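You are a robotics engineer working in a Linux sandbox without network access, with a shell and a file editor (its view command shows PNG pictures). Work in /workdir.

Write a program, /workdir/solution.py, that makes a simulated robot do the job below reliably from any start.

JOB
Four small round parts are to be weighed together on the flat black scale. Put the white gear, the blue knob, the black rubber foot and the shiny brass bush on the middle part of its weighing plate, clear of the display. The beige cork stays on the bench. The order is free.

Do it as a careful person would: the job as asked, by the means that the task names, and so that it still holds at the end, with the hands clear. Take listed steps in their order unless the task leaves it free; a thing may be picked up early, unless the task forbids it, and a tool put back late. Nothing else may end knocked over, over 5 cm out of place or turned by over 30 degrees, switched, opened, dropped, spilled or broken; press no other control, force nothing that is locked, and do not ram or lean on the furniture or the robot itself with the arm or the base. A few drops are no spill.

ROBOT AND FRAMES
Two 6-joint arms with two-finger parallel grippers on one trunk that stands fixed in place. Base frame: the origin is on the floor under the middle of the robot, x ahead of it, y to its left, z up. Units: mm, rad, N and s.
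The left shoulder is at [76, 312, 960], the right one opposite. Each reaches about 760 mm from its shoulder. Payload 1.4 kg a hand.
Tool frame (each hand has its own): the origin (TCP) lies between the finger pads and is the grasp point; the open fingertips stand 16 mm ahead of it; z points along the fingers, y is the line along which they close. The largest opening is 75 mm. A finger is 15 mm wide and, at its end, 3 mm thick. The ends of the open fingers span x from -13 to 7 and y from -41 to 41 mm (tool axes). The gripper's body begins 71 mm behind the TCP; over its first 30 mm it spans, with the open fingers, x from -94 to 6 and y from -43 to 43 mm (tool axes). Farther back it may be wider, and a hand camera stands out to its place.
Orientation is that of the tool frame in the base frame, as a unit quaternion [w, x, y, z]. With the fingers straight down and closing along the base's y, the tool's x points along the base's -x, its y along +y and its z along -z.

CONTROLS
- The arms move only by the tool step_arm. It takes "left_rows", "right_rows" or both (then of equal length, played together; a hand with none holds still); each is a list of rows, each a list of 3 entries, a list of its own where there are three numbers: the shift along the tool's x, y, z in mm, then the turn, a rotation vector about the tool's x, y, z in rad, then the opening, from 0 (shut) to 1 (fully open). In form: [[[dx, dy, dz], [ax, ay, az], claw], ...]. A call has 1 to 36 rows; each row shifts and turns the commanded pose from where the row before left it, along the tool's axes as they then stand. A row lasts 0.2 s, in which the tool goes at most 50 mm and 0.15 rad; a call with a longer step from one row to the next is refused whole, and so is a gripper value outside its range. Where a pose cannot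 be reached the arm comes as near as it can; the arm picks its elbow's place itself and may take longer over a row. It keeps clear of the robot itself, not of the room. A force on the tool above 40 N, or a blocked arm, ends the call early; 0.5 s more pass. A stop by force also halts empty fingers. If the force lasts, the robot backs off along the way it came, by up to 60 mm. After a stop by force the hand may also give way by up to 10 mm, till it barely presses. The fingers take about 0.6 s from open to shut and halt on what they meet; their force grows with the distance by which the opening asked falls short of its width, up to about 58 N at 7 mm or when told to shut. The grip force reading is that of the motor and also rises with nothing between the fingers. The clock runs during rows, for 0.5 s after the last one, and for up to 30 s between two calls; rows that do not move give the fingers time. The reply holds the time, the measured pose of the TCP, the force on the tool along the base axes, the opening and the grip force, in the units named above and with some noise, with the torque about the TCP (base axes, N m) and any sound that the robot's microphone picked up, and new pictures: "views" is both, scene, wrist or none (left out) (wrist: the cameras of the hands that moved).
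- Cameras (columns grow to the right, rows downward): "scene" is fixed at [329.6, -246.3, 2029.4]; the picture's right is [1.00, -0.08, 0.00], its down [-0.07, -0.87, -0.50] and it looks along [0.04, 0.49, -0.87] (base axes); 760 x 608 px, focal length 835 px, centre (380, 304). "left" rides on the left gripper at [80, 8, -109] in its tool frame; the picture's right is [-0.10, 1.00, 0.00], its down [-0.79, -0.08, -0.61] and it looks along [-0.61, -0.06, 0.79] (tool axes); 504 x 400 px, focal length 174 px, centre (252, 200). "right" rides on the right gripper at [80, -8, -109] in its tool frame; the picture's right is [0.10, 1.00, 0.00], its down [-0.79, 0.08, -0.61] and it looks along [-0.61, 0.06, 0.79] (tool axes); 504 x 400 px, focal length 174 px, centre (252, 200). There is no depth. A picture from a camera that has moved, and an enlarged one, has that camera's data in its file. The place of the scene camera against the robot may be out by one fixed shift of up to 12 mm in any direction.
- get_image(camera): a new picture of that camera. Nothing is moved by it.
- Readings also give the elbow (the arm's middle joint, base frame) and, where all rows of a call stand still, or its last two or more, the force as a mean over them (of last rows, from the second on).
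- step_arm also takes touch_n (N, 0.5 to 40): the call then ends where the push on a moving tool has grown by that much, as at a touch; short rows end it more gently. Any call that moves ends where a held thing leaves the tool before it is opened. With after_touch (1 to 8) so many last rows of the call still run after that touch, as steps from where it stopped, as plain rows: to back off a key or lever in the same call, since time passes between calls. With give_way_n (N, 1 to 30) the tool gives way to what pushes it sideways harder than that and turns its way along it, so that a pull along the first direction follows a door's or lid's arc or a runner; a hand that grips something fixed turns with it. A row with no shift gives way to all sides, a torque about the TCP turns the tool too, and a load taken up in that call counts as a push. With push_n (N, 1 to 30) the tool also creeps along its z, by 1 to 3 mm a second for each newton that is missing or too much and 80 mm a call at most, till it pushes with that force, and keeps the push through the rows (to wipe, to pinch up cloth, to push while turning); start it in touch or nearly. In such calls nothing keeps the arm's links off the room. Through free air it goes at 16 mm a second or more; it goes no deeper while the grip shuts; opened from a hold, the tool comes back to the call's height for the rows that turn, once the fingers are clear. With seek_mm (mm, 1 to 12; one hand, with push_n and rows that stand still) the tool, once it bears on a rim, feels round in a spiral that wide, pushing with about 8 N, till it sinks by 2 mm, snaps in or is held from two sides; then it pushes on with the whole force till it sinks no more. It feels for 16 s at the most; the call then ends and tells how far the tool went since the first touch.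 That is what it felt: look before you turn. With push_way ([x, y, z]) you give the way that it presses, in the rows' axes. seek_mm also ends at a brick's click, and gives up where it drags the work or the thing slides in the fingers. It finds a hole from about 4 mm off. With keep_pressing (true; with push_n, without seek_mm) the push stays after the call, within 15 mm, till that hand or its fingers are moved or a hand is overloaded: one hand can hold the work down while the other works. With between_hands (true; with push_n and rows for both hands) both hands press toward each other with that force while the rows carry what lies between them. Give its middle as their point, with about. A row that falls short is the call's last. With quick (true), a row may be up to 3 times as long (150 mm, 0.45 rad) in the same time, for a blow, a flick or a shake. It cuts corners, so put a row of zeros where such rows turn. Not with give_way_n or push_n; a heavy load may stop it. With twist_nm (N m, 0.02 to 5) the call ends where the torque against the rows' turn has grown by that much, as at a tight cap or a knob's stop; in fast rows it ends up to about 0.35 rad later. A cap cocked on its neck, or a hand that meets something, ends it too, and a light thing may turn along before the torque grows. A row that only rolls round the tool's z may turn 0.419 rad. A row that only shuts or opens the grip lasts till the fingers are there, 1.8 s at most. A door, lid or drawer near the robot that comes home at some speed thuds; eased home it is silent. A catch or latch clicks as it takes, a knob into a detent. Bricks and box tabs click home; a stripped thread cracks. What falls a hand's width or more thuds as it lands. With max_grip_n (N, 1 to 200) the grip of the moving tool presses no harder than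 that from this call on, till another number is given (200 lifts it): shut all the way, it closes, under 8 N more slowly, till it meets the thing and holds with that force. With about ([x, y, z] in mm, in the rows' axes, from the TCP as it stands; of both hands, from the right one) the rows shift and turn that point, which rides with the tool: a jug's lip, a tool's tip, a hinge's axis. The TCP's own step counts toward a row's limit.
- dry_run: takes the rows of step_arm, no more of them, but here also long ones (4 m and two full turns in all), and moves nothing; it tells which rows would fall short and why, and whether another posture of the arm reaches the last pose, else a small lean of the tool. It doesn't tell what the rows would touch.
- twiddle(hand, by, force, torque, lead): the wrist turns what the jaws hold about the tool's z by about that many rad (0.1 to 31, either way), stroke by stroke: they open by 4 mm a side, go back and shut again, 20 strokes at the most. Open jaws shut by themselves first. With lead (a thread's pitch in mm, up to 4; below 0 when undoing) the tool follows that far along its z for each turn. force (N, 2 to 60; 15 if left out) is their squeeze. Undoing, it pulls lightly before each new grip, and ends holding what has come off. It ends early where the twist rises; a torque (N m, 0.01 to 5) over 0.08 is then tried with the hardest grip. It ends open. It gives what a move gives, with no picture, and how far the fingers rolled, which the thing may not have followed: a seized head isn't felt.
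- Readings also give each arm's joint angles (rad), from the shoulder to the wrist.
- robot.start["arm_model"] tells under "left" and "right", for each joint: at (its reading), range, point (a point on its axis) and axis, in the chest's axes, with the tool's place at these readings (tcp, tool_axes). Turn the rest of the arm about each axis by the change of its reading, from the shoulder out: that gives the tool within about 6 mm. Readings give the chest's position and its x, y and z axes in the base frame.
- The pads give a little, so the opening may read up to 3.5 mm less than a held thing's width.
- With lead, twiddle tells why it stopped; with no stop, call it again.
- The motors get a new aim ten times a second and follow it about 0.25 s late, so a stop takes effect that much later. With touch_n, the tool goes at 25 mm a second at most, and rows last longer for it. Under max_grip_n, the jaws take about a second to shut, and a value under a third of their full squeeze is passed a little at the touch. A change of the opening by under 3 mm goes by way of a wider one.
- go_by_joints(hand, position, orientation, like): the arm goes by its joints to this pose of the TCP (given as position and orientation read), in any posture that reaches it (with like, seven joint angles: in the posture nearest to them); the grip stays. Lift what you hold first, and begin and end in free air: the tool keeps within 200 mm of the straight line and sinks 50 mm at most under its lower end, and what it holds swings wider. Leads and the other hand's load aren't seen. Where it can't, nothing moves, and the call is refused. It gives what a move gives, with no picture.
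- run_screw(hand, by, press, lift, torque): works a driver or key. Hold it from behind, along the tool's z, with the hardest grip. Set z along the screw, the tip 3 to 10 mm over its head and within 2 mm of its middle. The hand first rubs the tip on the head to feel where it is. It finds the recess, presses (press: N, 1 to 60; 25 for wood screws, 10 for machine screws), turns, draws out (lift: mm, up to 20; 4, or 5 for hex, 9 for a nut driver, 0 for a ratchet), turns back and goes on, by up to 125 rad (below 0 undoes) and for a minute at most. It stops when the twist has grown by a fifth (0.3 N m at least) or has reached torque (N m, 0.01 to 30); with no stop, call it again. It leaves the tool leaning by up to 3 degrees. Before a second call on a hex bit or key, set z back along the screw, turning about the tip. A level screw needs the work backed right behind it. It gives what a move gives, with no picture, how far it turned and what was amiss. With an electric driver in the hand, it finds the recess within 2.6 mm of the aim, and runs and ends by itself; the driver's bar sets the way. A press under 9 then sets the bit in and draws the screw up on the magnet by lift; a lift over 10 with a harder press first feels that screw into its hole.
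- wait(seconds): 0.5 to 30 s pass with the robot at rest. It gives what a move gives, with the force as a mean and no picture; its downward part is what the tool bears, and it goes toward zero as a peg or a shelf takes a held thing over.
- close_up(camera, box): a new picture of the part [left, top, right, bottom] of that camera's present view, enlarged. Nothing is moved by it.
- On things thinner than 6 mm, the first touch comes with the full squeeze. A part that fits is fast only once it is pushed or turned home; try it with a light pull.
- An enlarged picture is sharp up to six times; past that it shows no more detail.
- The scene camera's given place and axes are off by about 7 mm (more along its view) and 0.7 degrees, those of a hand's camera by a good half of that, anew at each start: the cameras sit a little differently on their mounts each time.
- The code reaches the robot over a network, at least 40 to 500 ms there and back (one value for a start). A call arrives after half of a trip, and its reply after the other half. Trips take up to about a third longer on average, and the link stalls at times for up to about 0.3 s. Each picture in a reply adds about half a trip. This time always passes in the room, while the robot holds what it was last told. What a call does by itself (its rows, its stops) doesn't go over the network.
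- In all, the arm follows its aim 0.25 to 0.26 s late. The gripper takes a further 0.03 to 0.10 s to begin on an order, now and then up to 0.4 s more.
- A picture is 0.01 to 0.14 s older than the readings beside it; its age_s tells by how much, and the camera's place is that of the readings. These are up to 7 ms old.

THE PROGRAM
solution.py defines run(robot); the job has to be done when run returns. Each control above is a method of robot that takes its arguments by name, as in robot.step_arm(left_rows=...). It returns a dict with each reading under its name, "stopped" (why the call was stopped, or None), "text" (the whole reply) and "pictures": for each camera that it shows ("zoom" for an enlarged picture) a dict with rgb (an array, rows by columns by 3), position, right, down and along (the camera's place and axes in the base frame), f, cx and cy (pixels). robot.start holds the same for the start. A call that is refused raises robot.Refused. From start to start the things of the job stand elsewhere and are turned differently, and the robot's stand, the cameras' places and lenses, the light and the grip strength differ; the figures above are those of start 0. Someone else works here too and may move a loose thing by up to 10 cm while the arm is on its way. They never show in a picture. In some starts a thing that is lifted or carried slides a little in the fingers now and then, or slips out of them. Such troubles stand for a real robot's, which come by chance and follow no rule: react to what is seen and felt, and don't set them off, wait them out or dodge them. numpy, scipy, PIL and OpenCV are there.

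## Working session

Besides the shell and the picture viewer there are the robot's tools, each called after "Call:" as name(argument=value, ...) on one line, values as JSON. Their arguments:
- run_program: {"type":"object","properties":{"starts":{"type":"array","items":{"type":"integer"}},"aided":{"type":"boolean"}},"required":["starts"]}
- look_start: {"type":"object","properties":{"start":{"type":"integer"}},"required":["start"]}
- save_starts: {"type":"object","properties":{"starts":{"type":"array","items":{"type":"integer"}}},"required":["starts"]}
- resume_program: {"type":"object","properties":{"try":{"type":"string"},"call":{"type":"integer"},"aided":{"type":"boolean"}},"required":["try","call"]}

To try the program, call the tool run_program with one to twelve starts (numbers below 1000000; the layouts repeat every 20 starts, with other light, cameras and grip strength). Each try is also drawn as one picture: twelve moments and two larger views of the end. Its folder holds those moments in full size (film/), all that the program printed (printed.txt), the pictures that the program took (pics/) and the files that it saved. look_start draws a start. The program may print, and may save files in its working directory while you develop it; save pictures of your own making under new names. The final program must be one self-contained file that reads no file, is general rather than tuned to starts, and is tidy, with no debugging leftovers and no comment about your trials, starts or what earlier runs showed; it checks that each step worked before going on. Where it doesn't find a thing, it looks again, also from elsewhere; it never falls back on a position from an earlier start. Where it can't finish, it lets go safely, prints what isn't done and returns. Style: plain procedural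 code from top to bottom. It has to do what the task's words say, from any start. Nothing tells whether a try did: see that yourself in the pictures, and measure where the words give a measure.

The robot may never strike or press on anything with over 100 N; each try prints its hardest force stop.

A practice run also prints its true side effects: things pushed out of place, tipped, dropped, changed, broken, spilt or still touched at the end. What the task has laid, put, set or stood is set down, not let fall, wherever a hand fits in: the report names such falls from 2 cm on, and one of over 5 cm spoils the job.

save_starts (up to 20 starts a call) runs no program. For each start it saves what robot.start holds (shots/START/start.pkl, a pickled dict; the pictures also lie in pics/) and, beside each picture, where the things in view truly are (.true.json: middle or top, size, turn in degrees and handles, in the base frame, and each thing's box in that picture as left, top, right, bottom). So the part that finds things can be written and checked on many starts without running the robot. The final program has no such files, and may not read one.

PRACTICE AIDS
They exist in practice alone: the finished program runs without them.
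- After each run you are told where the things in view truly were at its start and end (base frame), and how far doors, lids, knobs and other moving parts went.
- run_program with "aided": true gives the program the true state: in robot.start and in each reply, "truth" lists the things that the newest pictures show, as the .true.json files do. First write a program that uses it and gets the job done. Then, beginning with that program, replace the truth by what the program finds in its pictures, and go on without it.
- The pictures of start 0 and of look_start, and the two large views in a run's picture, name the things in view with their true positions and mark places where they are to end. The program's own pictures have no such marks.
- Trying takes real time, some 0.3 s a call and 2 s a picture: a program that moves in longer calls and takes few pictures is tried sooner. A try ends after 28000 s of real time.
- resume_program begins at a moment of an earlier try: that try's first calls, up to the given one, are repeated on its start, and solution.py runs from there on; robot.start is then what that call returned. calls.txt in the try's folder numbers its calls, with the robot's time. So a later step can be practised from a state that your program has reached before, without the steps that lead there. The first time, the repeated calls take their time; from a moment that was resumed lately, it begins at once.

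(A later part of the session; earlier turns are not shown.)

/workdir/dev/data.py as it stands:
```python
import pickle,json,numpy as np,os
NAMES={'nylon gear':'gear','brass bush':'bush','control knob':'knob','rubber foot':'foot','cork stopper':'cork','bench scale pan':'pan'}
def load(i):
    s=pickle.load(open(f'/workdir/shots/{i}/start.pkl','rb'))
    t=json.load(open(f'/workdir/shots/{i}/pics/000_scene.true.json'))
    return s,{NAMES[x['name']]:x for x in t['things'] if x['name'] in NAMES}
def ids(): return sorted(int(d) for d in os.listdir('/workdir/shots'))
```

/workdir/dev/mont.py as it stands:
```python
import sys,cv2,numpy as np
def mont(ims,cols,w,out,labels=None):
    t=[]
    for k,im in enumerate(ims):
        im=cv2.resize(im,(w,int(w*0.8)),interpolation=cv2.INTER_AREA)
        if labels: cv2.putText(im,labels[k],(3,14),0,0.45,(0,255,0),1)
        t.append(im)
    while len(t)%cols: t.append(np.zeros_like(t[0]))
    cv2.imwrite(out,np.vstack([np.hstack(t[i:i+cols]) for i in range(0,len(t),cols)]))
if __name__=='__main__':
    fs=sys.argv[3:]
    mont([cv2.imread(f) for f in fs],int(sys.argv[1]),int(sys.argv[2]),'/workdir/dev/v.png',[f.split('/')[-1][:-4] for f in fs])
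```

View /workdir/dev/v.png

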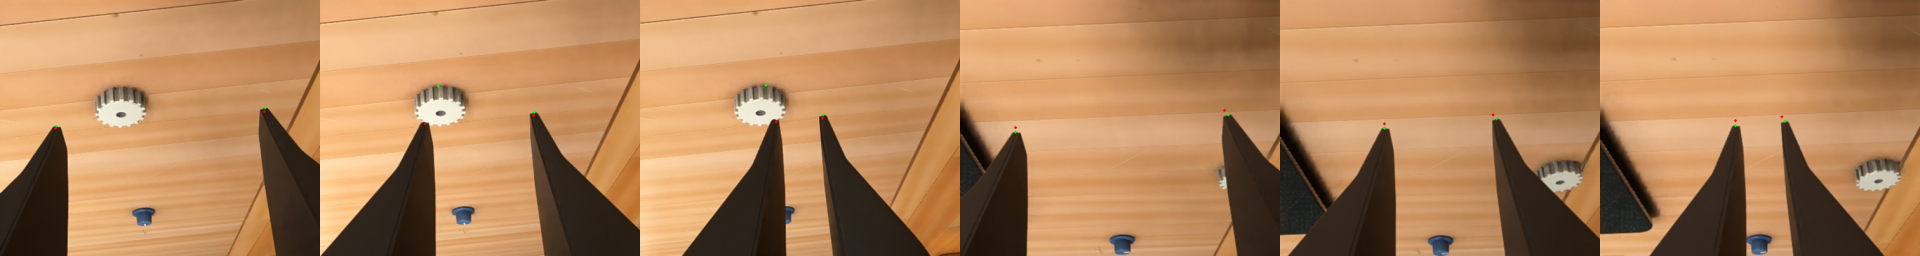

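```bash
cd /workdir; cat > dev/p0_head.py <<'EOF'
"""Put the gear, the knob, the rubber foot and the brass bush on the middle of the scale.

The scene camera finds the things, a hand camera aims each grip, and touch ends each
setting down. A pose is [x, y, z, heading, lean, roll]: the fingers lean from straight
down toward the heading, and with no roll they close level. Units are mm and rad.
"""
import cv2
import numpy as np
from scipy import ndimage, optimize
from scipy.spatial.transform import Rotation

BENCH = 920.0
UP = np.array([0.0, 0.0, 1.0])

# solids: the thing as stacked cones of (radius, height) rings; grip: the opening that
# holds it; tips: the height of the fingertips over its underside in that grip.
THINGS = {
    "gear": dict(solids=[[(18, 0), (18, 12)]], radius=18, height=12, grip=33, tips=2.0),
    "knob": dict(solids=[[(15, 0), (15, 4)], [(10.5, 4), (9.5, 18)]],
                 radius=15, height=18, grip=19, tips=6.0),
    "foot": dict(solids=[[(14, 0), (11, 14)]], radius=14, height=14, grip=27, tips=1.5),
    "bush": dict(solids=[[(9, 0), (9, 18)]], radius=9, height=18, grip=17, tips=3.0),
    "cork": dict(solids=[[(14, 0), (12, 22)]], radius=14, height=22),
}
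PARTS = ("gear", "knob", "foot", "bush")

# The scale's own x runs from its display end to its far end.
SCALE_HALF = np.array([110.0, 85.0])
SCALE_CORNER = 20.0
SCALE_HEIGHT = 18.0
DISPLAY_X = -86.0
MIDDLE_X = 18.0
MIDDLE_HALF = 70.0

FULL_OPENING = 75.0
GRIP_N = 28.0
TRAVEL_Z = BENCH + 95.0
UPPER_ARM, FOREARM, WRIST_LINK, HAND_LENGTH, HAND_OFFSET = 264.0, 252.2, 74.0, 166.3, 44.0
SHOULDER_OFFSET = 20.0


EOF
cat > dev/p1_motion.py <<'EOF'
# ---------------------------------------------------------------- moving an arm

def tool_axes(poses):
    """The tool's axes, as columns, at one pose or many."""
    angles = poses[..., 3:] * [1, -1, 1] + [0, np.pi, 0]
    return Rotation.from_euler("ZYZ", angles).as_matrix()


def shifted(poses, shift):
    moved = np.array(poses, float)
    moved[..., :3] += shift
    return moved


def take_readings(arm, reply):
    w, x, y, z = reply[arm["name"] + "_orientation"]
    arm["position"] = np.array(reply[arm["name"] + "_position"], float)
    arm["axes"] = Rotation.from_quat([x, y, z, w]).as_matrix()
    arm["width"] = reply[arm["name"] + "_width"]


def start_from_readings(arm):
    """Take the measured pose as the commanded one, as at the start and after a stop."""
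    x, y, z = arm["axes"].T
    if z[2] < -0.94:
        heading, roll = np.arctan2(-y[0], y[1]), 0.0
    else:
        heading, roll = np.arctan2(z[1], z[0]), np.arctan2(y[2], -x[2])
    lean = np.arctan2(z[0] * np.cos(heading) + z[1] * np.sin(heading), -z[2])
    arm["pose"] = np.array([*arm["position"], heading, lean, roll])
    arm["command"] = (arm["position"], arm["axes"])
    arm["trim"] = np.zeros(3)


def new_arm(robot, name):
    first_joint = robot.start["arm_model"][name]["point"][0]
    base = np.array(robot.start["chest position"]) + [first_joint[0], first_joint[1], 0]
    arm = dict(name=name, base=base, opening=FULL_OPENING, mount=None)
    take_readings(arm, robot.start)
    start_from_readings(arm)
    return arm


def polar(arm, points):
    """Distance and bearing of points from the arm's upright axis."""
    x, y = points[..., 0] - arm["base"][0], points[..., 1] - arm["base"][1]
    return np.hypot(x, y), np.arctan2(y, x)


def level(bearing):
    return np.stack([np.cos(bearing), np.sin(bearing), np.zeros_like(bearing)], -1)


def pose_at(arm, distance, bearing, z, lean):
    x, y, _ = arm["base"] + distance * level(bearing)
    return np.array([x, y, z, bearing, lean, 0.0])


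def reach_left(arm, poses):
    """How much farther the arm could stretch at each pose, and if its wrist is within range."""
    x, y, z = np.moveaxis(tool_axes(poses), -1, 0)
    wrist = poses[..., :3] - HAND_OFFSET * x - HAND_LENGTH * z
    distance, bearing = polar(arm, wrist)
    pitch = np.arctan2((z * level(bearing)).sum(-1), -z[..., 2])
    out = distance - SHOULDER_OFFSET - WRIST_LINK * np.sin(pitch)
    up = wrist[..., 2] - arm["base"][2] + WRIST_LINK * np.cos(pitch)
    span = np.hypot(out, up)
    cosine = (span ** 2 + FOREARM ** 2 - UPPER_ARM ** 2) / (2 * span * FOREARM)
    forearm_pitch = np.arctan2(out, -up) - np.arccos(np.clip(cosine, -1, 1))
    front = np.cos(pitch)[..., None] * level(bearing) + np.sin(pitch)[..., None] * UP
    roll = np.arctan2((y * front).sum(-1), -(x * front).sum(-1))
    in_range = (forearm_pitch - pitch < 1.72) & (np.abs(roll) < 1.95) & (out > 90)
    return UPPER_ARM + FOREARM - span, in_range


def path_to(arm, goal, step):
    """Poses that swing round the arm's base to the goal, drawn in where they are too far out."""
    start = arm["pose"]
    (r0, b0), (r1, b1) = polar(arm, start), polar(arm, goal)
    length = np.linalg.norm([r1 - r0, max(r0, r1) * (b1 - b0), goal[2] - start[2]])
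    turn = np.abs(goal[3:] - start[3:]).sum()
    count = int(max(length / step, turn / 0.1)) + 1
    share = np.arange(1, count + 1) / count
    poses = start + share[:, None] * (goal - start)
    outward = level(b0 + share * (b1 - b0))
    poses[:, :2] = (arm["base"] + (r0 + share * (r1 - r0))[:, None] * outward)[:, :2]
    for _ in range(3):
        poses = shifted(poses, np.minimum(reach_left(arm, poses)[0] - 2, 0)[:, None] * outward)
    return poses


def follow(robot, arm, poses):
    """Play the poses, plus the arm's trim, as rows. False if the robot ended the move early."""
    commands = shifted(poses, arm["trim"])
    for _ in range(3):
        over = np.minimum(reach_left(arm, commands)[0] - 0.7, 0)
        commands = shifted(commands, over[:, None] * level(polar(arm, commands)[1]))
    position, axes = arm["command"]
    claw = float(np.clip(arm["opening"] / FULL_OPENING, 0, 1))
    rows = []
    for command in commands:
        shift = command[:3] - position
        turn = Rotation.from_matrix(axes.T @ tool_axes(command)).as_rotvec()
        count = int(max(np.linalg.norm(shift) / 48, np.linalg.norm(turn) / 0.14)) + 1
        for _ in range(count):
            rows.append([(axes.T @ shift / count).tolist(), (turn / count).tolist(), claw])
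            axes = axes @ Rotation.from_rotvec(turn / count).as_matrix()
        position = command[:3]
    arm["pose"], arm["command"] = np.array(poses[-1]), (position, axes)
    for first in range(0, len(rows), 36):
        reply = robot.step_arm(**{arm["name"] + "_rows": rows[first:first + 36]}, max_grip_n=GRIP_N)
        take_readings(arm, reply)
        if reply["stopped"] or "out of reach" in reply["text"]:
            print(f"The {arm['name']} arm stopped early: {reply['stopped'] or 'out of reach'}")
            start_from_readings(arm)
            return False
    return True


def move(robot, arm, goal, step=35.0):
    """Go to the goal and stay a moment, for the arm to come to rest."""
    poses = path_to(arm, goal, step)
    return follow(robot, arm, [*poses, poses[-1]])


def settle(robot, arm, goal, within, step=12.0):
    """Go to the goal and trim the command till the soft joints have truly got there."""
    for _ in range(7):
        if not move(robot, arm, goal, step):
            return False
        miss = arm["pose"][:3] - arm["position"]
        if np.all(np.abs(miss) < within):
            break
        arm["trim"] = np.clip(arm["trim"] + np.clip(miss, -6, 6), -16, 16)
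    return np.abs(miss).max() < 8


def set_opening(robot, arm, opening):
    arm["opening"] = opening
    return follow(robot, arm, [arm["pose"]] * 2)


def rise(robot, arm):
    """Go up to the height at which the hand clears everything on the bench."""
    missing = TRAVEL_Z - arm["pose"][2]
    return missing < 5 or move(robot, arm, shifted(arm["pose"], missing * UP), 18.0)


def travel(robot, arm, goal):
    """Bring the empty hand over the goal, at a safe height."""
    risen = rise(robot, arm)
    arm["trim"] = np.zeros(3)
    return risen and move(robot, arm, shifted(goal, max(TRAVEL_Z - goal[2], 0) * UP))


def park(robot, arm, bearing=0.0):
    """Fold the arm back, out of the scene camera's view of the bench."""
    return travel(robot, arm, pose_at(arm, 185.0, bearing, TRAVEL_Z + 15, np.radians(15)))


EOF
cat > dev/collect.py <<'EOF'
import pickle
LOG=[]
NAMES={'nylon gear':'gear','brass bush':'bush','control knob':'knob','rubber foot':'foot','cork stopper':'cork','bench scale pan':'pan'}
def truth(r):
    t=r['truth']; t=t['things'] if isinstance(t,dict) else t
    return {NAMES[x['name']]:np.array(x.get('centre',x.get('top')),float) for x in t if x['name'] in NAMES}
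def snap(robot,arm,tag,box,P=None):
    r=robot.close_up(camera=arm['name'],box=box)
    LOG.append(dict(tag=tag,arm=dict(arm),pic=dict(r['pictures']['zoom']),truth=truth(r),P=P))
def run(robot):
    arms=[new_arm(robot,n) for n in ('left','right')]
    for a in arms: park(robot,a)
    r=robot.get_image(camera='scene'); T=truth(r)
    LOG.append(dict(tag='scene',pic=dict(r['pictures']['scene']),truth=T))
    for arm in arms:
        mine=[n for n in PARTS if min(arms,key=lambda a:polar(a,T[n])[0]) is arm]
        if not mine: continue
        b=polar(arm,T[mine[0]])[1]
        travel(robot,arm,pose_at(arm,330,b,1030,0.45))
        snap(robot,arm,'tips',[182,130,322,241])
        for n in mine:
            d,b=polar(arm,T[n])
            for lean in np.radians(np.arange(25,50,3)):
                p=np.array([*T[n][:2],BENCH+20,b,lean,0])
                if reach_left(arm,p)[0]>20: break
            if n=='bush': p[4]=np.radians(20+(int(T[n][0])%4)*7)
            travel(robot,arm,p)
            settle(robot,arm,shifted(p,60*UP),3)
            snap(robot,arm,n,[147,55,357,222],T[n])
            settle(robot,arm,shifted(p,35*UP-10*level(b)),2)
            snap(robot,arm,n,[168,95,336,228],T[n])
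        park(robot,arm)
    pickle.dump(LOG,open('log.pkl','wb'))
EOF
cat dev/p0_head.py dev/p1_motion.py dev/collect.py > solution.py; python3 -c "
import solution as S, pickle, numpy as np
class R: start=pickle.load(open('shots/13/start.pkl','rb'))
for n in ('left','right'):
    a=S.new_arm(R,n); print(a['pose'],S.reach_left(a,a['pose']), np.abs(S.tool_axes(a['pose'])-a['axes']).max())
p=np.array([500,100,950,0.3,0.9,-1.2]); a['axes']=S.tool_axes(p); S.start_from_readings(a); print(a['pose'])
print(S.reach_left(a,S.pose_at(a,185,0,1030,0.26)))
"
```

```text
[ 8.79000000e+01  5.53600000e+02  8.87600000e+02 -1.98199939e-03
  5.99413822e-03  0.00000000e+00] (np.float64(220.48500843424978), np.True_) 0.006005885888168128
[ 3.96600000e+02 -3.03000000e+02  8.84100000e+02  8.00012000e-06
 -2.00009534e-03  0.00000000e+00] (np.float64(119.39070149027248), np.True_) 0.007999864002311962
[ 3.966e+02 -3.030e+02  8.841e+02  3.000e-01  9.000e-01 -1.200e+00]
(np.float64(170.44611406077587), np.True_)
```

Call:
run_program(starts=[16,17,21,33,28,43], aided=true)

```text
start 16: the program ran to its end; ended at 58 s after 41 calls; force stops 1, the hardest at 40 N; side effects: none; picture: runs/009_start16/film.png
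truly, at the start (base frame, mm): nylon gear middle [620.0, 431.0, 926.0], turned -3.0 degrees; bench scale pan top [613.0, 130.0, 938.0], turned -90.0 degrees; brass bush middle [440.0, 39.0, 929.0], turned 69.0 degrees; control knob middle [782.0, 322.0, 929.0], turned 96.0 degrees; rubber foot middle [366.0, 338.0, 927.0], turned -57.0 degrees; bench scale tare button middle [509.0, 75.0, 939.0], slid to -0.0 (shut 0.0, open 2.0); bench scale middle [595.0, 130.0, 929.0], turned -90.0 degrees; printer start button middle [310.0, 646.0, 967.0], slid to -0.0 (shut 0.0, open 3.0); printer door middle [186.0, 643.0, 1170.0], turned to 0.0 degrees (shut 0.0, open 115.0); printer heater dial middle [50.0, 641.0, 956.0], turned to 0.0 degrees (shut 0.0, open 90.0)
truly, at the end (base frame, mm): nylon gear middle [620.0, 431.0, 926.0], turned -3.0 degrees; bench scale pan top [613.0, 130.0, 938.0], turned -90.0 degrees; brass bush middle [440.0, 39.0, 929.0], turned 69.0 degrees; control knob middle [782.0, 322.0, 929.0], turned 96.0 degrees; rubber foot middle [366.0, 338.0, 927.0], turned -57.0 degrees; bench scale tare button middle [509.0, 75.0, 939.0], slid to -0.0 (shut 0.0, open 2.0); printer start button middle [310.0, 646.0, 967.0], slid to -0.0 (shut 0.0, open 3.0); printer door middle [186.0, 643.0, 1170.0], turned to 0.0 degrees (shut 0.0, open 115.0); printer heater dial middle [50.0, 641.0, 956.0], turned to 0.0 degrees (shut 0.0, open 90.0); bench scale middle [595.0, 130.0, 929.0], turned -90.0 degrees
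truly, parts that move: bench scale tare button slides from 0 (shut) to 2 (open) mm: -0 at the start, -0 to -0 on the way, -0 at the end; printer start button slides from 0 (shut) to 3 (open) mm: -0 at the start, -0 to -0 on the way, -0 at the end; printer door turns from 0 (shut) to 115 (open) degrees: 0 at the start, 0 to 0 on the way, 0 at the end; printer heater dial turns from 0 (shut) to 90 (open) degrees: 0 at the start, 0 to 0 on the way, 0 at the end
The left arm stopped early: stopped in row 3 (left hand): the force on the tool passed its limit at 40 N (the readings are from after the stop); the commanded pose is now the measured one

start 17: the program ran to its end; ended at 64 s after 56 calls; force stops 0; side effects: none; picture: runs/009_start17/film.png
truly, at the start (base frame, mm): nylon gear middle [494.0, 390.0, 926.0], turned -77.0 degrees; bench scale pan top [678.0, 163.0, 938.0], turned -90.0 degrees; brass bush middle [467.0, 21.0, 929.0], turned -126.0 degrees; control knob middle [706.0, 318.0, 929.0], turned 130.0 degrees; rubber foot middle [604.0, 312.0, 927.0], turned 28.0 degrees; printer door middle [286.0, 743.0, 1170.0], turned to 0.0 degrees (shut 0.0, open 115.0); printer start button middle [410.0, 746.0, 967.0], slid to -0.0 (shut 0.0, open 3.0); filament printer middle [319.0, 940.0, 1171.0], turned 0.0 degrees
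truly, at the end (base frame, mm): nylon gear middle [494.0, 390.0, 926.0], turned -77.0 degrees; bench scale pan top [678.0, 163.0, 938.0], turned -90.0 degrees; brass bush middle [467.0, 21.0, 929.0], turned -126.0 degrees; control knob middle [706.0, 318.0, 929.0], turned 130.0 degrees; rubber foot middle [604.0, 312.0, 927.0], turned 28.0 degrees; bench scale tare button middle [574.0, 108.0, 939.0], slid to -0.0 (shut 0.0, open 2.0); bench scale middle [660.0, 163.0, 929.0], turned -90.0 degrees
truly, parts that move: printer door turns from 0 (shut) to 115 (open) degrees: 0 at the start, 0 to 0 on the way, 0 at the end; printer start button slides from 0 (shut) to 3 (open) mm: -0 at the start, -0 to -0 on the way, -0 at the end; bench scale tare button slides from 0 (shut) to 2 (open) mm: -0 at the start, -0 to -0 on the way, -0 at the end

start 21: the program ran to its end; ended at 54 s after 38 calls; force stops 0; side effects: none; picture: runs/009_start21/film.png
truly, at the start (base frame, mm): nylon gear middle [395.0, 205.0, 926.0], turned -90.0 degrees; bench scale pan top [578.0, -18.0, 938.0], turned -90.0 degrees; brass bush middle [429.0, -183.0, 929.0], turned 174.0 degrees; control knob middle [613.0, 119.0, 929.0], turned -153.0 degrees; rubber foot middle [492.0, 149.0, 927.0], turned 23.0 degrees; bench scale middle [560.0, -18.0, 929.0], turned -90.0 degrees; bench scale tare button middle [474.0, -73.0, 939.0], slid to -0.0 (shut 0.0, open 2.0)
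truly, at the end (base frame, mm): nylon gear middle [395.0, 205.0, 926.0], turned -90.0 degrees; bench scale pan top [578.0, -18.0, 938.0], turned -90.0 degrees; brass bush middle [429.0, -183.0, 929.0], turned 174.0 degrees; control knob middle [613.0, 119.0, 929.0], turned -153.0 degrees; rubber foot middle [492.0, 149.0, 927.0], turned 23.0 degrees; bench scale tare button middle [474.0, -73.0, 939.0], slid to -0.0 (shut 0.0, open 2.0); cork stopper middle [600.0, -198.0, 931.0], turned -90.0 degrees; bench scale middle [560.0, -18.0, 929.0], turned -90.0 degrees
truly, parts that move: bench scale tare button slides from 0 (shut) to 2 (open) mm: -0 at the start, -0 to -0 on the way, -0 at the end

start 33: the program ran to its end; ended at 66 s after 45 calls; force stops 0; side effects: none; picture: runs/009_start33/film.png
truly, at the start (base frame, mm): nylon gear middle [292.0, 643.0, 926.0], turned -37.0 degrees; bench scale pan top [511.0, 589.0, 938.0], turned -45.0 degrees; brass bush middle [432.0, 339.0, 929.0], turned -53.0 degrees; control knob middle [426.0, 881.0, 929.0], turned 91.0 degrees; rubber foot middle [296.0, 535.0, 927.0], turned -149.0 degrees; printer start button middle [-96.0, 817.0, 967.0], slid to -0.0 (shut 0.0, open 3.0); printer heater dial middle [-276.0, 630.0, 956.0], turned to 0.0 degrees (shut 0.0, open 90.0); bench scale tare button middle [477.0, 477.0, 939.0], slid to -0.0 (shut 0.0, open 2.0); bench scale middle [499.0, 576.0, 929.0], turned -45.0 degrees; printer door middle [-182.0, 728.0, 1170.0], turned to 0.0 degrees (shut 0.0, open 115.0)
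truly, at the end (base frame, mm): nylon gear middle [292.0, 643.0, 926.0], turned -37.0 degrees; bench scale pan top [511.0, 589.0, 938.0], turned -45.0 degrees; brass bush middle [432.0, 339.0, 929.0], turned -53.0 degrees; control knob middle [426.0, 881.0, 929.0], turned 91.0 degrees; rubber foot middle [296.0, 535.0, 927.0], turned -149.0 degrees; bench scale tare button middle [477.0, 477.0, 939.0], slid to -0.0 (shut 0.0, open 2.0); bench scale middle [499.0, 576.0, 929.0], turned -45.0 degrees
truly, parts that move: printer start button slides from 0 (shut) to 3 (open) mm: -0 at the start, -0 to -0 on the way, -0 at the end; printer heater dial turns from 0 (shut) to 90 (open) degrees: 0 at the start, 0 to 0 on the way, 0 at the end; bench scale tare button slides from 0 (shut) to 2 (open) mm: -0 at the start, -0 to -0 on the way, -0 at the end; printer door turns from 0 (shut) to 115 (open) degrees: 0 at the start, 0 to 0 on the way, 0 at the end
The right arm stopped early: out of reach

start 28: the program ran to its end; ended at 56 s after 48 calls; force stops 0; side effects: none; picture: runs/009_start28/film.png
truly, at the start (base frame, mm): nylon gear middle [526.0, 256.0, 926.0], turned -103.0 degrees; bench scale pan top [578.0, -50.0, 938.0], turned -90.0 degrees; brass bush middle [513.0, -162.0, 929.0], turned -81.0 degrees; control knob middle [636.0, 269.0, 929.0], turned 178.0 degrees; rubber foot middle [519.0, 126.0, 927.0], turned -26.0 degrees; bench scale tare button middle [474.0, -105.0, 939.0], slid to -0.0 (shut 0.0, open 2.0); cork stopper middle [600.0, -230.0, 931.0], turned -90.0 degrees; bench scale middle [560.0, -50.0, 929.0], turned -90.0 degrees
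truly, at the end (base frame, mm): nylon gear middle [526.0, 256.0, 926.0], turned -103.0 degrees; bench scale pan top [578.0, -50.0, 938.0], turned -90.0 degrees; brass bush middle [513.0, -162.0, 929.0], turned -81.0 degrees; control knob middle [636.0, 269.0, 929.0], turned 178.0 degrees; rubber foot middle [519.0, 126.0, 927.0], turned -26.0 degrees; bench scale tare button middle [474.0, -105.0, 939.0], slid to -0.0 (shut 0.0, open 2.0); cork stopper middle [600.0, -230.0, 931.0], turned -90.0 degrees; bench scale middle [560.0, -50.0, 929.0], turned -90.0 degrees
truly, parts that move: bench scale tare button slides from 0 (shut) to 2 (open) mm: -0 at the start, -0 to -0 on the way, -0 at the end

start 43: the program ran to its end; ended at 44 s after 36 calls; force stops 0; side effects: none; picture: runs/009_start43/film.png
truly, at the start (base frame, mm): nylon gear middle [577.0, 406.0, 926.0], turned 113.0 degrees; bench scale pan top [578.0, 175.0, 938.0], turned -90.0 degrees; brass bush middle [422.0, 175.0, 929.0], turned -39.0 degrees; control knob middle [660.0, 336.0, 929.0], turned -96.0 degrees; rubber foot middle [415.0, 282.0, 927.0], turned 98.0 degrees; bench scale tare button middle [474.0, 120.0, 939.0], slid to -0.0 (shut 0.0, open 2.0); bench scale middle [560.0, 175.0, 929.0], turned -90.0 degrees; printer start button middle [310.0, 646.0, 967.0], slid to -0.0 (shut 0.0, open 3.0); printer door middle [186.0, 643.0, 1170.0], turned to 0.0 degrees (shut 0.0, open 115.0); cork stopper middle [600.0, -5.0, 931.0], turned -90.0 degrees
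truly, at the end (base frame, mm): nylon gear middle [577.0, 406.0, 926.0], turned 113.0 degrees; bench scale pan top [578.0, 175.0, 938.0], turned -90.0 degrees; brass bush middle [422.0, 175.0, 929.0], turned -39.0 degrees; control knob middle [660.0, 336.0, 929.0], turned -96.0 degrees; rubber foot middle [415.0, 282.0, 927.0], turned 98.0 degrees; bench scale tare button middle [474.0, 120.0, 939.0], slid to -0.0 (shut 0.0, open 2.0); bench scale middle [560.0, 175.0, 929.0], turned -90.0 degrees; printer start button middle [310.0, 646.0, 967.0], slid to -0.0 (shut 0.0, open 3.0); printer door middle [186.0, 643.0, 1170.0], turned to 0.0 degrees (shut 0.0, open 115.0)
truly, parts that move: bench scale tare button slides from 0 (shut) to 2 (open) mm: -0 at the start, -0 to -0 on the way, -0 at the end; printer start button slides from 0 (shut) to 3 (open) mm: -0 at the start, -0 to -0 on the way, -0 at the end; printer door turns from 0 (shut) to 115 (open) degrees: 0 at the start, 0 to 0 on the way, 0 at the end
```

```bash
cd /workdir; python3 dev/mont.py 10 190 runs/009*/pics/*zoom.png
```

```text
(no output)
```

View /workdir/dev/v.png

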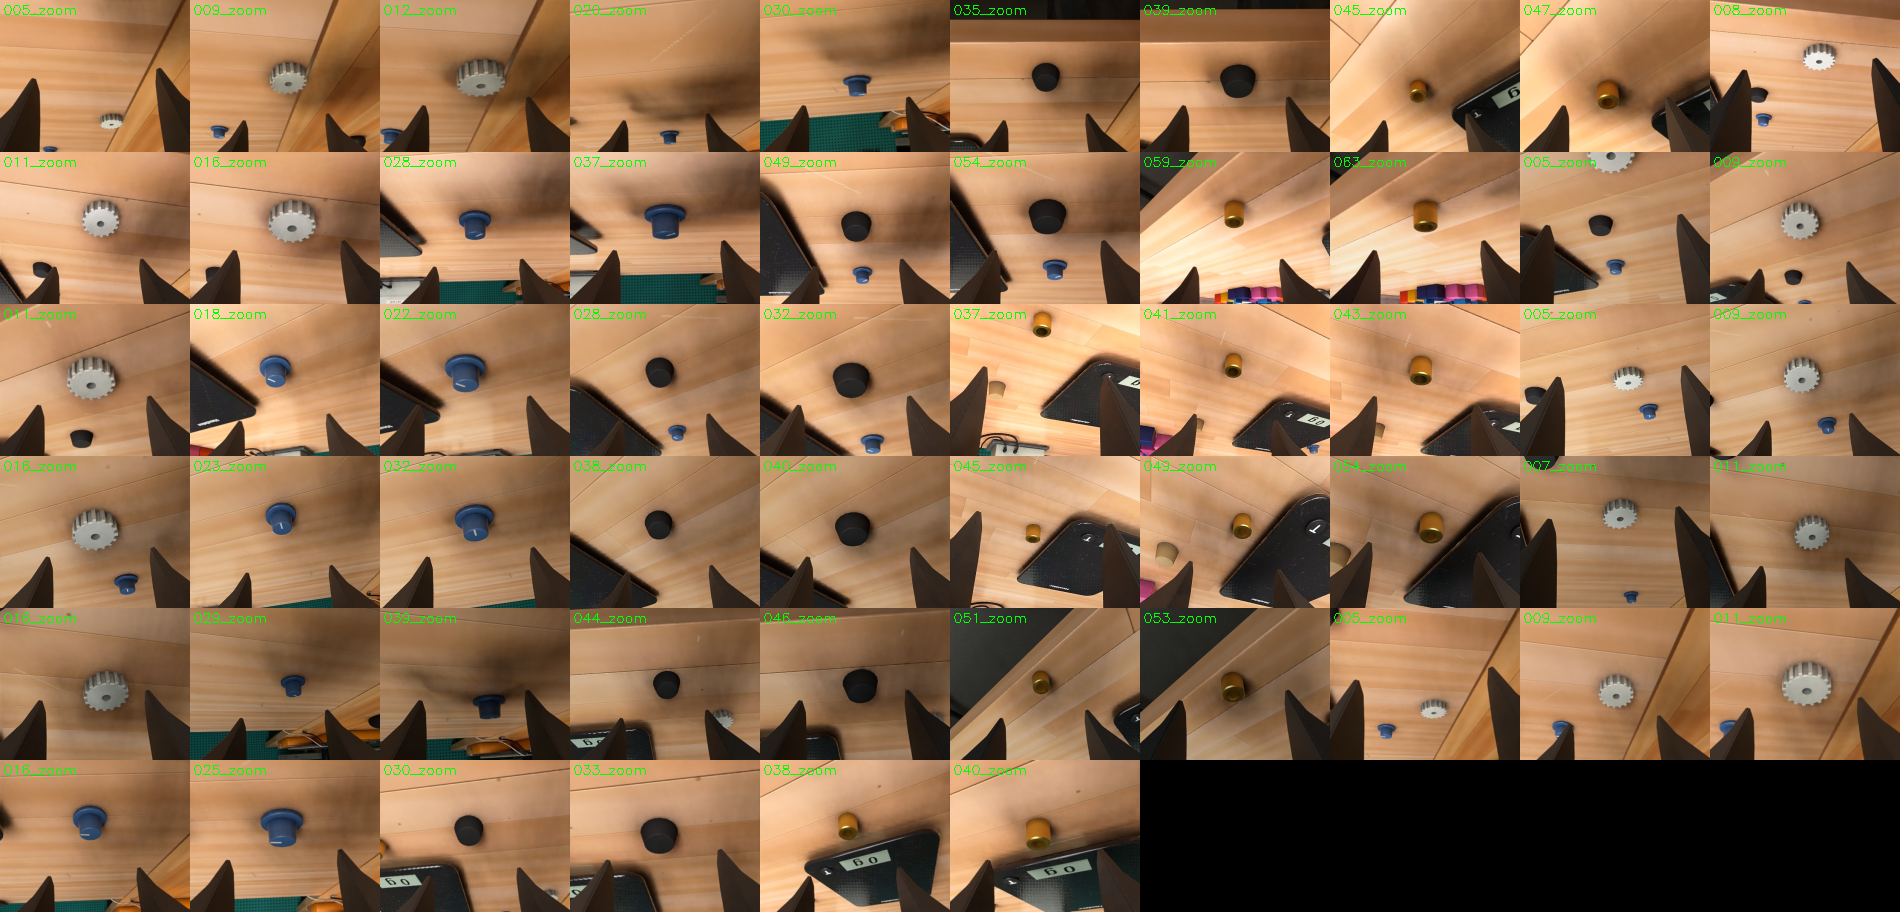

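```bash
cd /workdir; cat > dev/p2_fit.py <<'EOF'
# ---------------------------------------------------------------- fitting outlines in a picture

def camera_axes(picture):
    return np.array([picture["right"], picture["down"], picture["along"]], float)


def project(picture, points):
    """Pixel coordinates of points in the base frame."""
    seen = (points - np.asarray(picture["position"])) @ camera_axes(picture).T
    middle = np.array([picture["cx"], picture["cy"]]) - 0.5
    return middle + picture["f"] * seen[..., :2] / np.maximum(seen[..., 2:], 1.0)


def sight_line(picture, pixel):
    """The direction in which a pixel looks, scaled to a depth of one."""
    middle = np.array([picture["cx"], picture["cy"]]) - 0.5
    return np.append((pixel - middle) / picture["f"], 1.0) @ camera_axes(picture)


def sample(image, pixels):
    """Interpolated values of a grey or colour image at [column, row] places."""
    if image.ndim == 3:
        return np.stack([sample(image[..., k], pixels) for k in range(3)], -1)
    return ndimage.map_coordinates(image, [pixels[..., 1], pixels[..., 0]], np.float32, 1, "nearest")


def ring(radius, height=0.0, count=32):
    return radius * level(np.arange(count) * 2 * np.pi / count) + height * UP


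def solids_of(name):
    return [np.vstack([ring(*circle) for circle in solid]) for solid in THINGS[name]["solids"]]


def silhouette(picture, solids, place, count=48):
    """Points and outward normals along the outline of convex solids that stand at a place."""
    hulls = [cv2.convexHull(project(picture, solid + place).astype(np.float32))[:, 0] for solid in solids]
    points, normals = [], []
    for hull in hulls:
        sides = np.roll(hull, -1, 0) - hull
        lengths = np.linalg.norm(sides, axis=1) + 1e-6
        ends = np.cumsum(lengths)
        along = (np.arange(count) + 0.5) / count * ends[-1]
        k = np.searchsorted(ends, along)
        ways = sides[k] / lengths[k, None]
        for point, way in zip(hull[k] + ways * (along - ends[k] + lengths[k])[:, None], ways):
            if all(cv2.pointPolygonTest(other, tuple(map(float, point)), True) < -1
                   for other in hulls if other is not hull):
                points.append(point)
                normals.append([way[1], -way[0]])
    return np.array(points), np.array(normals)


def fit_outline(picture, image, outline, guess, across, along):
    """Where the outline best follows edges of the image, which is higher inside the thing.

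    outline(place) gives points and normals. The search goes so far across and along the line
    of sight from the guess. Gives the place and the share of the outline that is borne out.
    """
    camera = np.asarray(picture["position"])
    depth = (guess - camera) @ picture["along"]
    pixel = project(picture, guess)
    per_mm = picture["f"] / depth

    def place_of(at):
        return camera + (depth + at[2]) * sight_line(picture, pixel + per_mm * np.asarray(at[:2]))

    def support(smooth, points, normals, gap, full):
        step = sample(smooth, points - gap * normals) - sample(smooth, points + gap * normals)
        return np.tanh(step / full).mean(-1)

    blurred = cv2.GaussianBlur(image, (0, 0), 0.7 * per_mm)
    steps = np.arange(-across, across + 0.1, 1.5)
    shifts = np.stack(np.meshgrid(steps, steps), -1).reshape(-1, 2)
    found = []
    for farther in np.linspace(-along, along, 2 * int(along / 12) + 3):
        points, normals = outline(place_of([0, 0, farther]))
        scores = support(blurred, points + per_mm * shifts[:, None], normals, 1.2 * per_mm, 0.5)
        found.append((scores.max(), *shifts[scores.argmax()], farther))
    at = np.array(max(found)[1:])
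    sharp = cv2.GaussianBlur(image, (0, 0), 0.8)
    for smooth, gap in ((blurred, per_mm), (sharp, 1.5)):
        simplex = at + np.vstack([np.zeros(3), np.diag([0.6, 0.6, 4.0])])
        at = optimize.minimize(lambda x: -support(smooth, *outline(place_of(x)), gap, 1.0), at,
                               method="Nelder-Mead",
                               options=dict(initial_simplex=simplex, xatol=0.05, fatol=1e-3, maxfev=150)).x
    return place_of(at), support(sharp, *outline(place_of(at)), max(per_mm, 2.5), 0.35)


EOF
cat > dev/size.py <<'EOF'
import pickle,glob,sys
sys.path.insert(0,'dev')
from mont import mont
exec(open('dev/p0_head.py').read()+open('dev/p1_motion.py').read()+open('dev/p2_fit.py').read())
np.set_printoptions(precision=2,suppress=True)
TINT={'gear':(-3,0,3),'knob':(-1.5,0,1.5),'foot':(-1.5,0,0),'bush':(0,0,-3.5)}
def tinted(pic,t):
    rgb=pic['rgb'].astype(np.float32); return rgb@np.float32(t)/np.percentile(rgb[...,0],65)
ims=[];par={n:[] for n in PARTS}
for d in sorted(glob.glob('runs/009*')):
    for e in pickle.load(open(d+'/log.pkl','rb')):
        n=e['tag']
        if n not in PARTS: continue
        pic=e['pic']; g=np.array([*e['P'][:2],BENCH]); im=tinted(pic,TINT[n])
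        sol=solids_of(n)
        p,s=fit_outline(pic,im,lambda q:silhouette(pic,sol,q),g,40,35)
        print(d[-2:],n,e['arm']['name'][0],(p-g).round(1),round(float(s),2),end=' | ' if len(ims)%2==0 else '\n')
        pts,nr=silhouette(pic,sol,p)
        c=pts.mean(0); w=int(np.ptp(pts[:,0])*1.5); k=200/w
        t=cv2.resize(cv2.getRectSubPix(pic['rgb'],(w,int(w*.8)),tuple(map(float,c))),None,fx=k,fy=k)[:,:,::-1].copy()
        for q in (pts-c)*k+np.array(t.shape[1::-1])/2: t[int(q[1])%t.shape[0],int(q[0])]=(0,255,0)
        ims.append(t)
mont(ims[1::2],8,200,'dev/v.png')
EOF
time python3 dev/size.py
```

```text
16 gear l [ 5.   5.8 22.9] 0.89 | 16 gear l [-1.9  3.8 20. ] 0.89
16 knob l [14.4  1.7 30. ] 0.96 | 16 knob l [ 4.5  0.8 27.1] 0.96
16 foot l [ 1.6  2.2 16.2] 0.96 | 16 foot l [-0.8  2.3 15.9] 0.96
16 bush l [  9.  -15.8   7. ] 0.74 | 16 bush l [  7.5 -14.7   7.9] 0.74
17 gear l [-9.5  5.9  8.5] 0.81 | 17 gear l [-9.7  4.8  7.3] 0.8
17 knob l [-1.   2.6  4.5] 0.92 | 17 knob l [-2.1  2.9  6.5] 0.92
17 foot l [-7.7  3.   8.8] 0.91 | 17 foot l [-8.1  2.7  7.4] 0.89
17 bush l [4.7 0.1 4. ] 0.96 | 17 bush l [2.8 0.  5. ] 0.97
21 gear l [-6.2  0.5 12.8] 0.8 | 21 gear l [-7.2  0.9 12.3] 0.84
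21 knob l [-2.8 -4.6 10.6] 0.95 | 21 knob l [-5.4 -3.8  9.9] 0.95
21 foot l [-7.6 -0.3 14.7] 0.91 | 21 foot l [-8.   0.9 13.5] 0.89
21 bush r [ 3.5 -2.8 -9.6] 0.95 | 21 bush r [  5.7  -1.3 -10.9] 0.96
28 gear l [-1.8 -0.5  7.8] 0.83 | 28 gear l [-2.7  0.9  7.4] 0.81
28 knob l [ 3.  -0.6  5.6] 0.96 | 28 knob l [2.2 0.7 4.5] 0.95
28 foot l [-4.5 -1.9 10.6] 0.94 | 28 foot l [-4.1 -0.   8.6] 0.9
28 bush r [-3.   3.8  2.2] 0.87 | 28 bush r [-3.2  3.1  2.8] 0.86
33 gear l [-5.8  8.8 13.8] 0.89 | 33 gear l [-6.8  6.3 12.9] 0.87
33 knob l [-5.1 14.2 20.7] 0.96 | 33 knob l [-7.4 10.4 20.5] 0.91
33 foot l [-4.8  4.7 12.9] 0.98 | 33 foot l [-5.8  3.9 11.5] 0.97
33 bush l [ 1.8 -2.8 -0.3] 0.84 | 33 bush l [ 0.6 -2.5  0.7] 0.83
43 gear l [-7.4  0.9 19. ] 0.85 | 43 gear l [-11.5  -0.2  15.6] 0.82
43 knob l [-3.7 -0.6 13.3] 0.97 | 43 knob l [-8.  -1.1 11.4] 0.95
43 foot l [-9.8 -0.8 15.4] 0.95 | 43 foot l [-11.   -1.5  13.8] 0.92
43 bush l [-1.7 -4.8  6.2] 0.85 | 43 bush l [-4.1 -4.1  8.2] 0.84
real	0m4.972s
user	0m4.678s
sys	0m0.432s
```

View /workdir/dev/v.png

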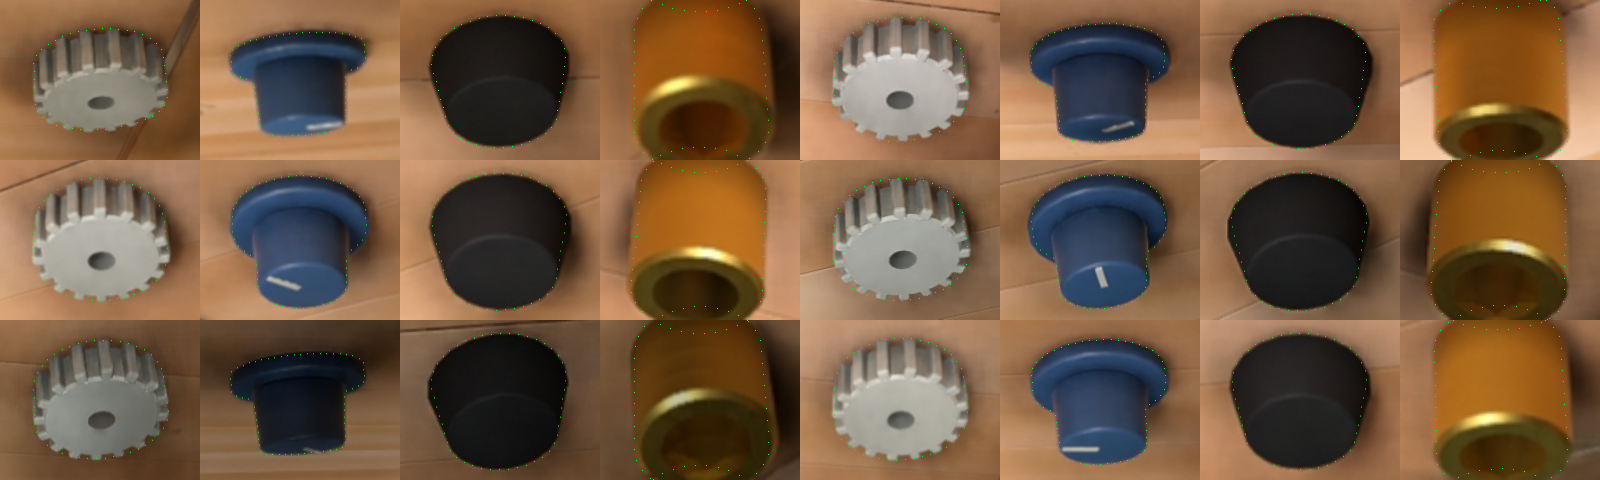

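```bash
cd /workdir; cat > dev/size2.py <<'EOF'
import pickle,glob,sys
sys.path.insert(0,'dev')
from mont import mont
from data import *
exec(open('dev/p0_head.py').read()+open('dev/p1_motion.py').read()+open('dev/p2_fit.py').read())
np.set_printoptions(precision=2,suppress=True)
TINT={'gear':(-3,0,3),'knob':(-1.5,0,1.5),'foot':(-1.5,0,0),'bush':(0,0,-3.5)}
def tinted(pic,t):
    rgb=pic['rgb'].astype(np.float32); return rgb@np.float32(t)/np.percentile(rgb[...,0],65)
def offsets(im,pts,nr,w=5):
    ts=np.arange(-w,w+.01,0.1); sm=cv2.GaussianBlur(im,(0,0),0.8)
    g=np.array([sample(sm,pts+(t-1)*nr)-sample(sm,pts+(t+1)*nr) for t in ts])
    return pts+ts[g.argmax(0)][:,None]*nr
SH={'gear':(lambda a:[[(17,0),(17,a[0])]],[12]),
 'knob':(lambda a:[[(16,0),(16,a[0]),(14.5,a[1])],[(a[2],4),(a[3],17),(a[3]-1,18)]],[2.5,4,11,10.3]),
 'foot':(lambda a:[[(a[0],0),(15.5,a[1]),(a[2],a[3])]],[15,1.5,12,14]),
 'bush':(lambda a:[[(a[0],0),(9,1),(9,a[1]-1),(a[0],a[1])]],[8.3,18])}
E={n:[] for n in PARTS}
for d in sorted(glob.glob('runs/009*')):
    for e in pickle.load(open(d+'/log.pkl','rb')):
        if e['tag'] in PARTS: E[e['tag']].append(e)
mk=lambda s:[np.vstack([ring(*c,count=64) for c in x]) for x in s]
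def dist(pic,sol,p,pts):
    hs=[cv2.convexHull(project(pic,s+p).astype(np.float32)) for s in sol]
    return np.array([max(cv2.pointPolygonTest(h,tuple(map(float,q)),True) for h in hs) for q in pts])
for n in PARTS:
    f,a0=SH[n]; D=[]
    for e in E[n][1::2]:
        pic=e['pic']; im=tinted(pic,TINT[n]); sol=mk(f(a0))
        p,s=fit_outline(pic,im,lambda q:silhouette(pic,sol,q),np.array([*e['P'][:2],BENCH]),40,35)
        D.append((pic,p,offsets(im,*silhouette(pic,sol,p))))
    k=len(a0)
    def res(x):
        out=[]
        for i,(pic,p,pts) in enumerate(D):
            v=x[k+5*i:k+5*i+5]-10; R=Rotation.from_rotvec([v[3]/50,v[4]/50,0]).as_matrix()
            out+= [dist(pic,[s@R.T for s in mk(f(x[:k]))],p+v[:3],pts),v[3:]*0.3]
        return np.concatenate(out)
    r=optimize.least_squares(res,np.r_[a0,np.zeros(5*len(D))+10],diff_step=0.005,loss='soft_l1',f_scale=0.5,max_nfev=25)
    print(n,r.x[:k],np.abs(r.fun).mean(),(r.x[k:].reshape(-1,5)[:,3:]-10).round(1).tolist())
# gear's apparent size against the knob's and foot's, from the scene pictures
out=[]
for i in range(0,40):
    s,t=load(i); pic=s['pictures']['scene']; row=[]
    for n in ('gear','knob','foot'):
        if n not in t: break
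        pic2=dict(pic); g=np.array([*t[n]['centre'][:2],BENCH]); b=t[n]['box']; c=((b[0]+b[2])//2,(b[1]+b[3])//2)
        pic2['rgb']=cv2.resize(cv2.getRectSubPix(pic['rgb'],(61,61),c),None,fx=3,fy=3,interpolation=cv2.INTER_CUBIC)
        pic2['f']=pic['f']*3; pic2['cx']=(pic['cx']-c[0]+30)*3; pic2['cy']=(pic['cy']-c[1]+30)*3
        ray=sight_line(pic2,np.array([91,91.])); g=pic['position']+ray*((g+7*UP-pic['position'])@pic['along'])-7*UP
        sol=mk(SH[n][0](SH[n][1])); im=tinted(pic2,TINT[n])
        p,sc=fit_outline(pic2,im,lambda q:silhouette(pic2,sol,q),g,4,60)
        row.append(((g-pic['position'])@pic['along'])/((p-pic['position'])@pic['along']))
    else: out.append(row)
print(np.median(out,0),np.std(out,0))
EOF
time python3 dev/size2.py
python3 - <<'EOF'
import pickle,glob,sys
sys.path.insert(0,'/workdir/dev')
from mont import mont
exec(open('/workdir/dev/p0_head.py').read()+open('/workdir/dev/p1_motion.py').read()+open('/workdir/dev/p2_fit.py').read())
np.set_printoptions(precision=2,suppress=True,linewidth=200)
# finger edges on the plane x=3 of the tool
for d in ('009_start16','009_start43','009_start28'):
  for e in pickle.load(open(f'/workdir/runs/{d}/log.pkl','rb')):
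    if e['tag']!='tips' or e['arm']['name']!='left': continue
    pic=e['pic']; g=pic['rgb'][...,0].astype(np.float32)
    for s in (-1,1):
        u,v=project(pic,e['arm']['position']+e['arm']['axes']@[3,s*39,16]).astype(int)
        win=g[v-25:v+95,u-45:u+45]; m=win<(np.median(win[:10])+win.min())/2
        ys=np.nonzero(m.any(1))[0]; y0=ys[0]; x0=np.nonzero(m[y0+2])[0].mean()
        print(d,s,[(round(k/4.27,1),round(float((np.nonzero(m[y0+k])[0][0]-.5-x0)/4.27),1),round(float((np.nonzero(m[y0+k])[0][-1]+.5-x0)/4.27),1)) for k in (0,2,5,10,20,35,50,65)])
EOF
```

```text
gear [8.77] 1.3398695292228373 [[0.8, -4.0], [3.1, -1.1], [0.1, -1.9], [-3.0, -0.4], [0.6, -3.6], [1.3, -2.4]]
knob [ 3.08  4.26 10.75 10.09] 0.30820066787343287 [[0.0, -3.5], [2.5, -1.1], [-0.4, -2.2], [-2.7, -1.3], [3.1, -1.4], [1.2, -2.6]]
foot [15.46  0.91 12.06 12.92] 0.1907486844623391 [[0.4, -3.2], [2.9, -1.0], [0.2, -2.1], [-2.1, -0.4], [0.9, -3.0], [0.5, -2.2]]
bush [ 8.09 18.11] 0.5993860819781082 [[0.5, -0.7], [3.6, 1.5], [-1.8, 3.7], [-1.0, 0.7], [-0.7, 1.4], [0.8, 0.4]]
[1.08 0.96 0.98] [0.01 0.01 0.01]
009_start16 -1 [(0.0, -0.8, 0.4), (0.5, -1.5, 1.5), (1.2, -2.0, 1.8), (2.3, -2.7, 2.2), (4.7, -4.3, 2.9), (8.2, -6.9, 3.9), (11.7, -9.3, 4.1), (15.2, -10.7, 4.1)]
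009_start16 1 [(0.0, -0.5, 0.9), (0.5, -0.7, 0.7), (1.2, -0.9, 0.5), (2.3, -1.4, -0.2), (4.7, -2.6, -1.6), (8.2, 1.4, 4.4), (11.7, 0.9, 7.3), (15.2, 0.7, 10.1)]
009_start43 -1 [(0.0, -1.2, 0.2), (0.5, -1.6, 1.6), (1.2, -2.1, 1.9), (2.3, -3.0, 2.3), (4.7, -4.7, 3.0), (8.2, -6.1, 4.2), (11.7, -6.1, 4.4), (15.2, -6.1, 4.7)]
009_start43 1 [(0.0, -0.4, 1.1), (0.5, -0.6, 0.6), (1.2, -1.1, 0.1), (2.3, -1.8, 4.1), (4.7, -2.9, 6.2), (8.2, 0.6, 9.3), (11.7, 0.4, 11.4), (15.2, 0.6, 11.4)]
009_start28 -1 [(0.0, -0.8, 0.1), (0.5, -1.5, 1.5), (1.2, -2.0, 1.8), (2.3, -2.9, 2.0), (4.7, -4.6, 2.7), (8.2, -13.5, 3.6), (11.7, -13.5, 3.9), (15.2, -13.5, 4.1)]
009_start28 1 [(0.0, -0.6, 0.6), (0.5, -1.3, 1.3), (1.2, -2.0, 2.0), (2.3, -2.2, 2.9), (4.7, -2.2, 5.0), (8.2, -2.7, 6.7), (11.7, -2.5, 6.7), (15.2, -2.0, 6.7)]
real	0m9.603s
user	0m11.598s
sys	0m0.362s
```

```bash
cd /workdir; python3 - <<'EOF'
import re
s=open('dev/p0_head.py').read()
a=s.index('THINGS = {'); b=s.index('PARTS = ')
s=s[:a]+'''THINGS = {
    "gear": dict(radius=19, height=12, grip=32, tips=2.0, tint=(-3, 0, 3),
                 solids=[[(18.3, 0.5), (18.3, 10.5)]]),
    "knob": dict(radius=16, height=18, grip=19, tips=6.0, tint=(-1.5, 0, 1.5),
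                 solids=[[(16, 0), (16, 3), (14.5, 4.2)], [(10.8, 4), (10.1, 17), (9.1, 18)]]),
    "foot": dict(radius=15.5, height=14, grip=27, tips=1.5, tint=(-1.5, 0, 0),
                 solids=[[(15.5, 0), (15.5, 1), (12, 13)]]),
    "bush": dict(radius=9, height=18, grip=16, tips=3.0, tint=(0, 0, -3.5),
                 solids=[[(8.1, 0), (9, 1), (9, 17), (8.1, 18)]]),
    "cork": dict(radius=14, height=22),
}
'''+s[b:]
open('dev/p0_head.py','w').write(s)
EOF
cat > dev/wood.py <<'EOF'
import pickle,glob,sys
sys.path.insert(0,'dev')
from mont import mont
from data import *
exec(open('dev/p0_head.py').read()+open('dev/p1_motion.py').read()+open('dev/p2_fit.py').read())
np.set_printoptions(precision=2,suppress=True,linewidth=200)
ims=[];rows=[]
for i in ids():
    s,t=load(i); pic=s['pictures']['scene']; off=[]
    for n in PARTS:
        if n in t:
            b=t[n]['box']; ray=sight_line(pic,np.array([b[0]+b[2],b[1]+b[3]])/2); c=np.array(t[n]['centre'])
            off.append(pic['position']+ray*(c[2]-pic['position'][2])/ray[2]-c)
    off=np.mean(off,0); a=np.radians(t['pan']['yaw']+90); ex=level(a); ey=level(a+np.pi/2)
    c=np.array(t['pan']['top'])-18*ex+off
    X,Y=np.meshgrid(np.arange(-140,140.),np.arange(112,-112.,-1))
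    im=sample(pic['rgb'],project(pic,c+X[...,None]*ex+Y[...,None]*ey))
    ins=(abs(X)<95)&(abs(Y)<70); out=(abs(X)>125)|(abs(Y)>100)
    sm=cv2.GaussianBlur(im,(0,0),2); d=sm[...,0]-sm[...,2]
    rows.append([i,np.percentile(d[ins],98),np.percentile(d[out],5),np.percentile(sm[...,0][out],5),np.percentile(sm[...,0][ins],90)])
    ims.append(im.astype(np.uint8)[:,:,::-1])
rows=np.array(rows)
print(rows[np.argsort(-rows[:,1])[:6]]);print(rows[np.argsort(rows[:,2])[:8]]);print(rows[np.argsort(rows[:,3])[:3]])
k=list(np.argsort(-rows[:,4])[:10])+list(np.argsort(rows[:,2])[:4])
mont([ims[j] for j in k],7,280,'dev/v.png',[str(j) for j in k])
EOF
python3 dev/wood.py
```

```text
[[ 31.    28.75  78.49 222.34  59.72]
 [  2.    25.1   96.41 203.32  55.68]
 [ 65.    23.28  86.8  193.21  52.9 ]
 [ 54.    23.01  82.95 218.35  69.49]
 [ 64.    18.92  78.56 218.27  64.1 ]
 [ 18.    18.78  70.14 221.52  75.71]]
[[ 44.    -1.27   2.79 216.99 239.65]
 [ 28.     4.13  18.79 235.   137.99]
 [ 39.    -3.64  20.13 234.57  62.21]
 [ 59.     1.33  20.54 229.5  254.72]
 [ 78.    -0.15  21.94 212.67 190.42]
 [ 69.     1.8   22.42 202.74 194.9 ]
 [ 22.     5.28  26.39 246.4  189.52]
 [ 68.    -0.7   27.75 237.94 253.78]]
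[[ 73.    13.53  47.66  77.59  67.11]
 [ 15.    17.5   55.57 100.32  57.16]
 [ 23.     3.49  68.29 140.13  33.11]]
```

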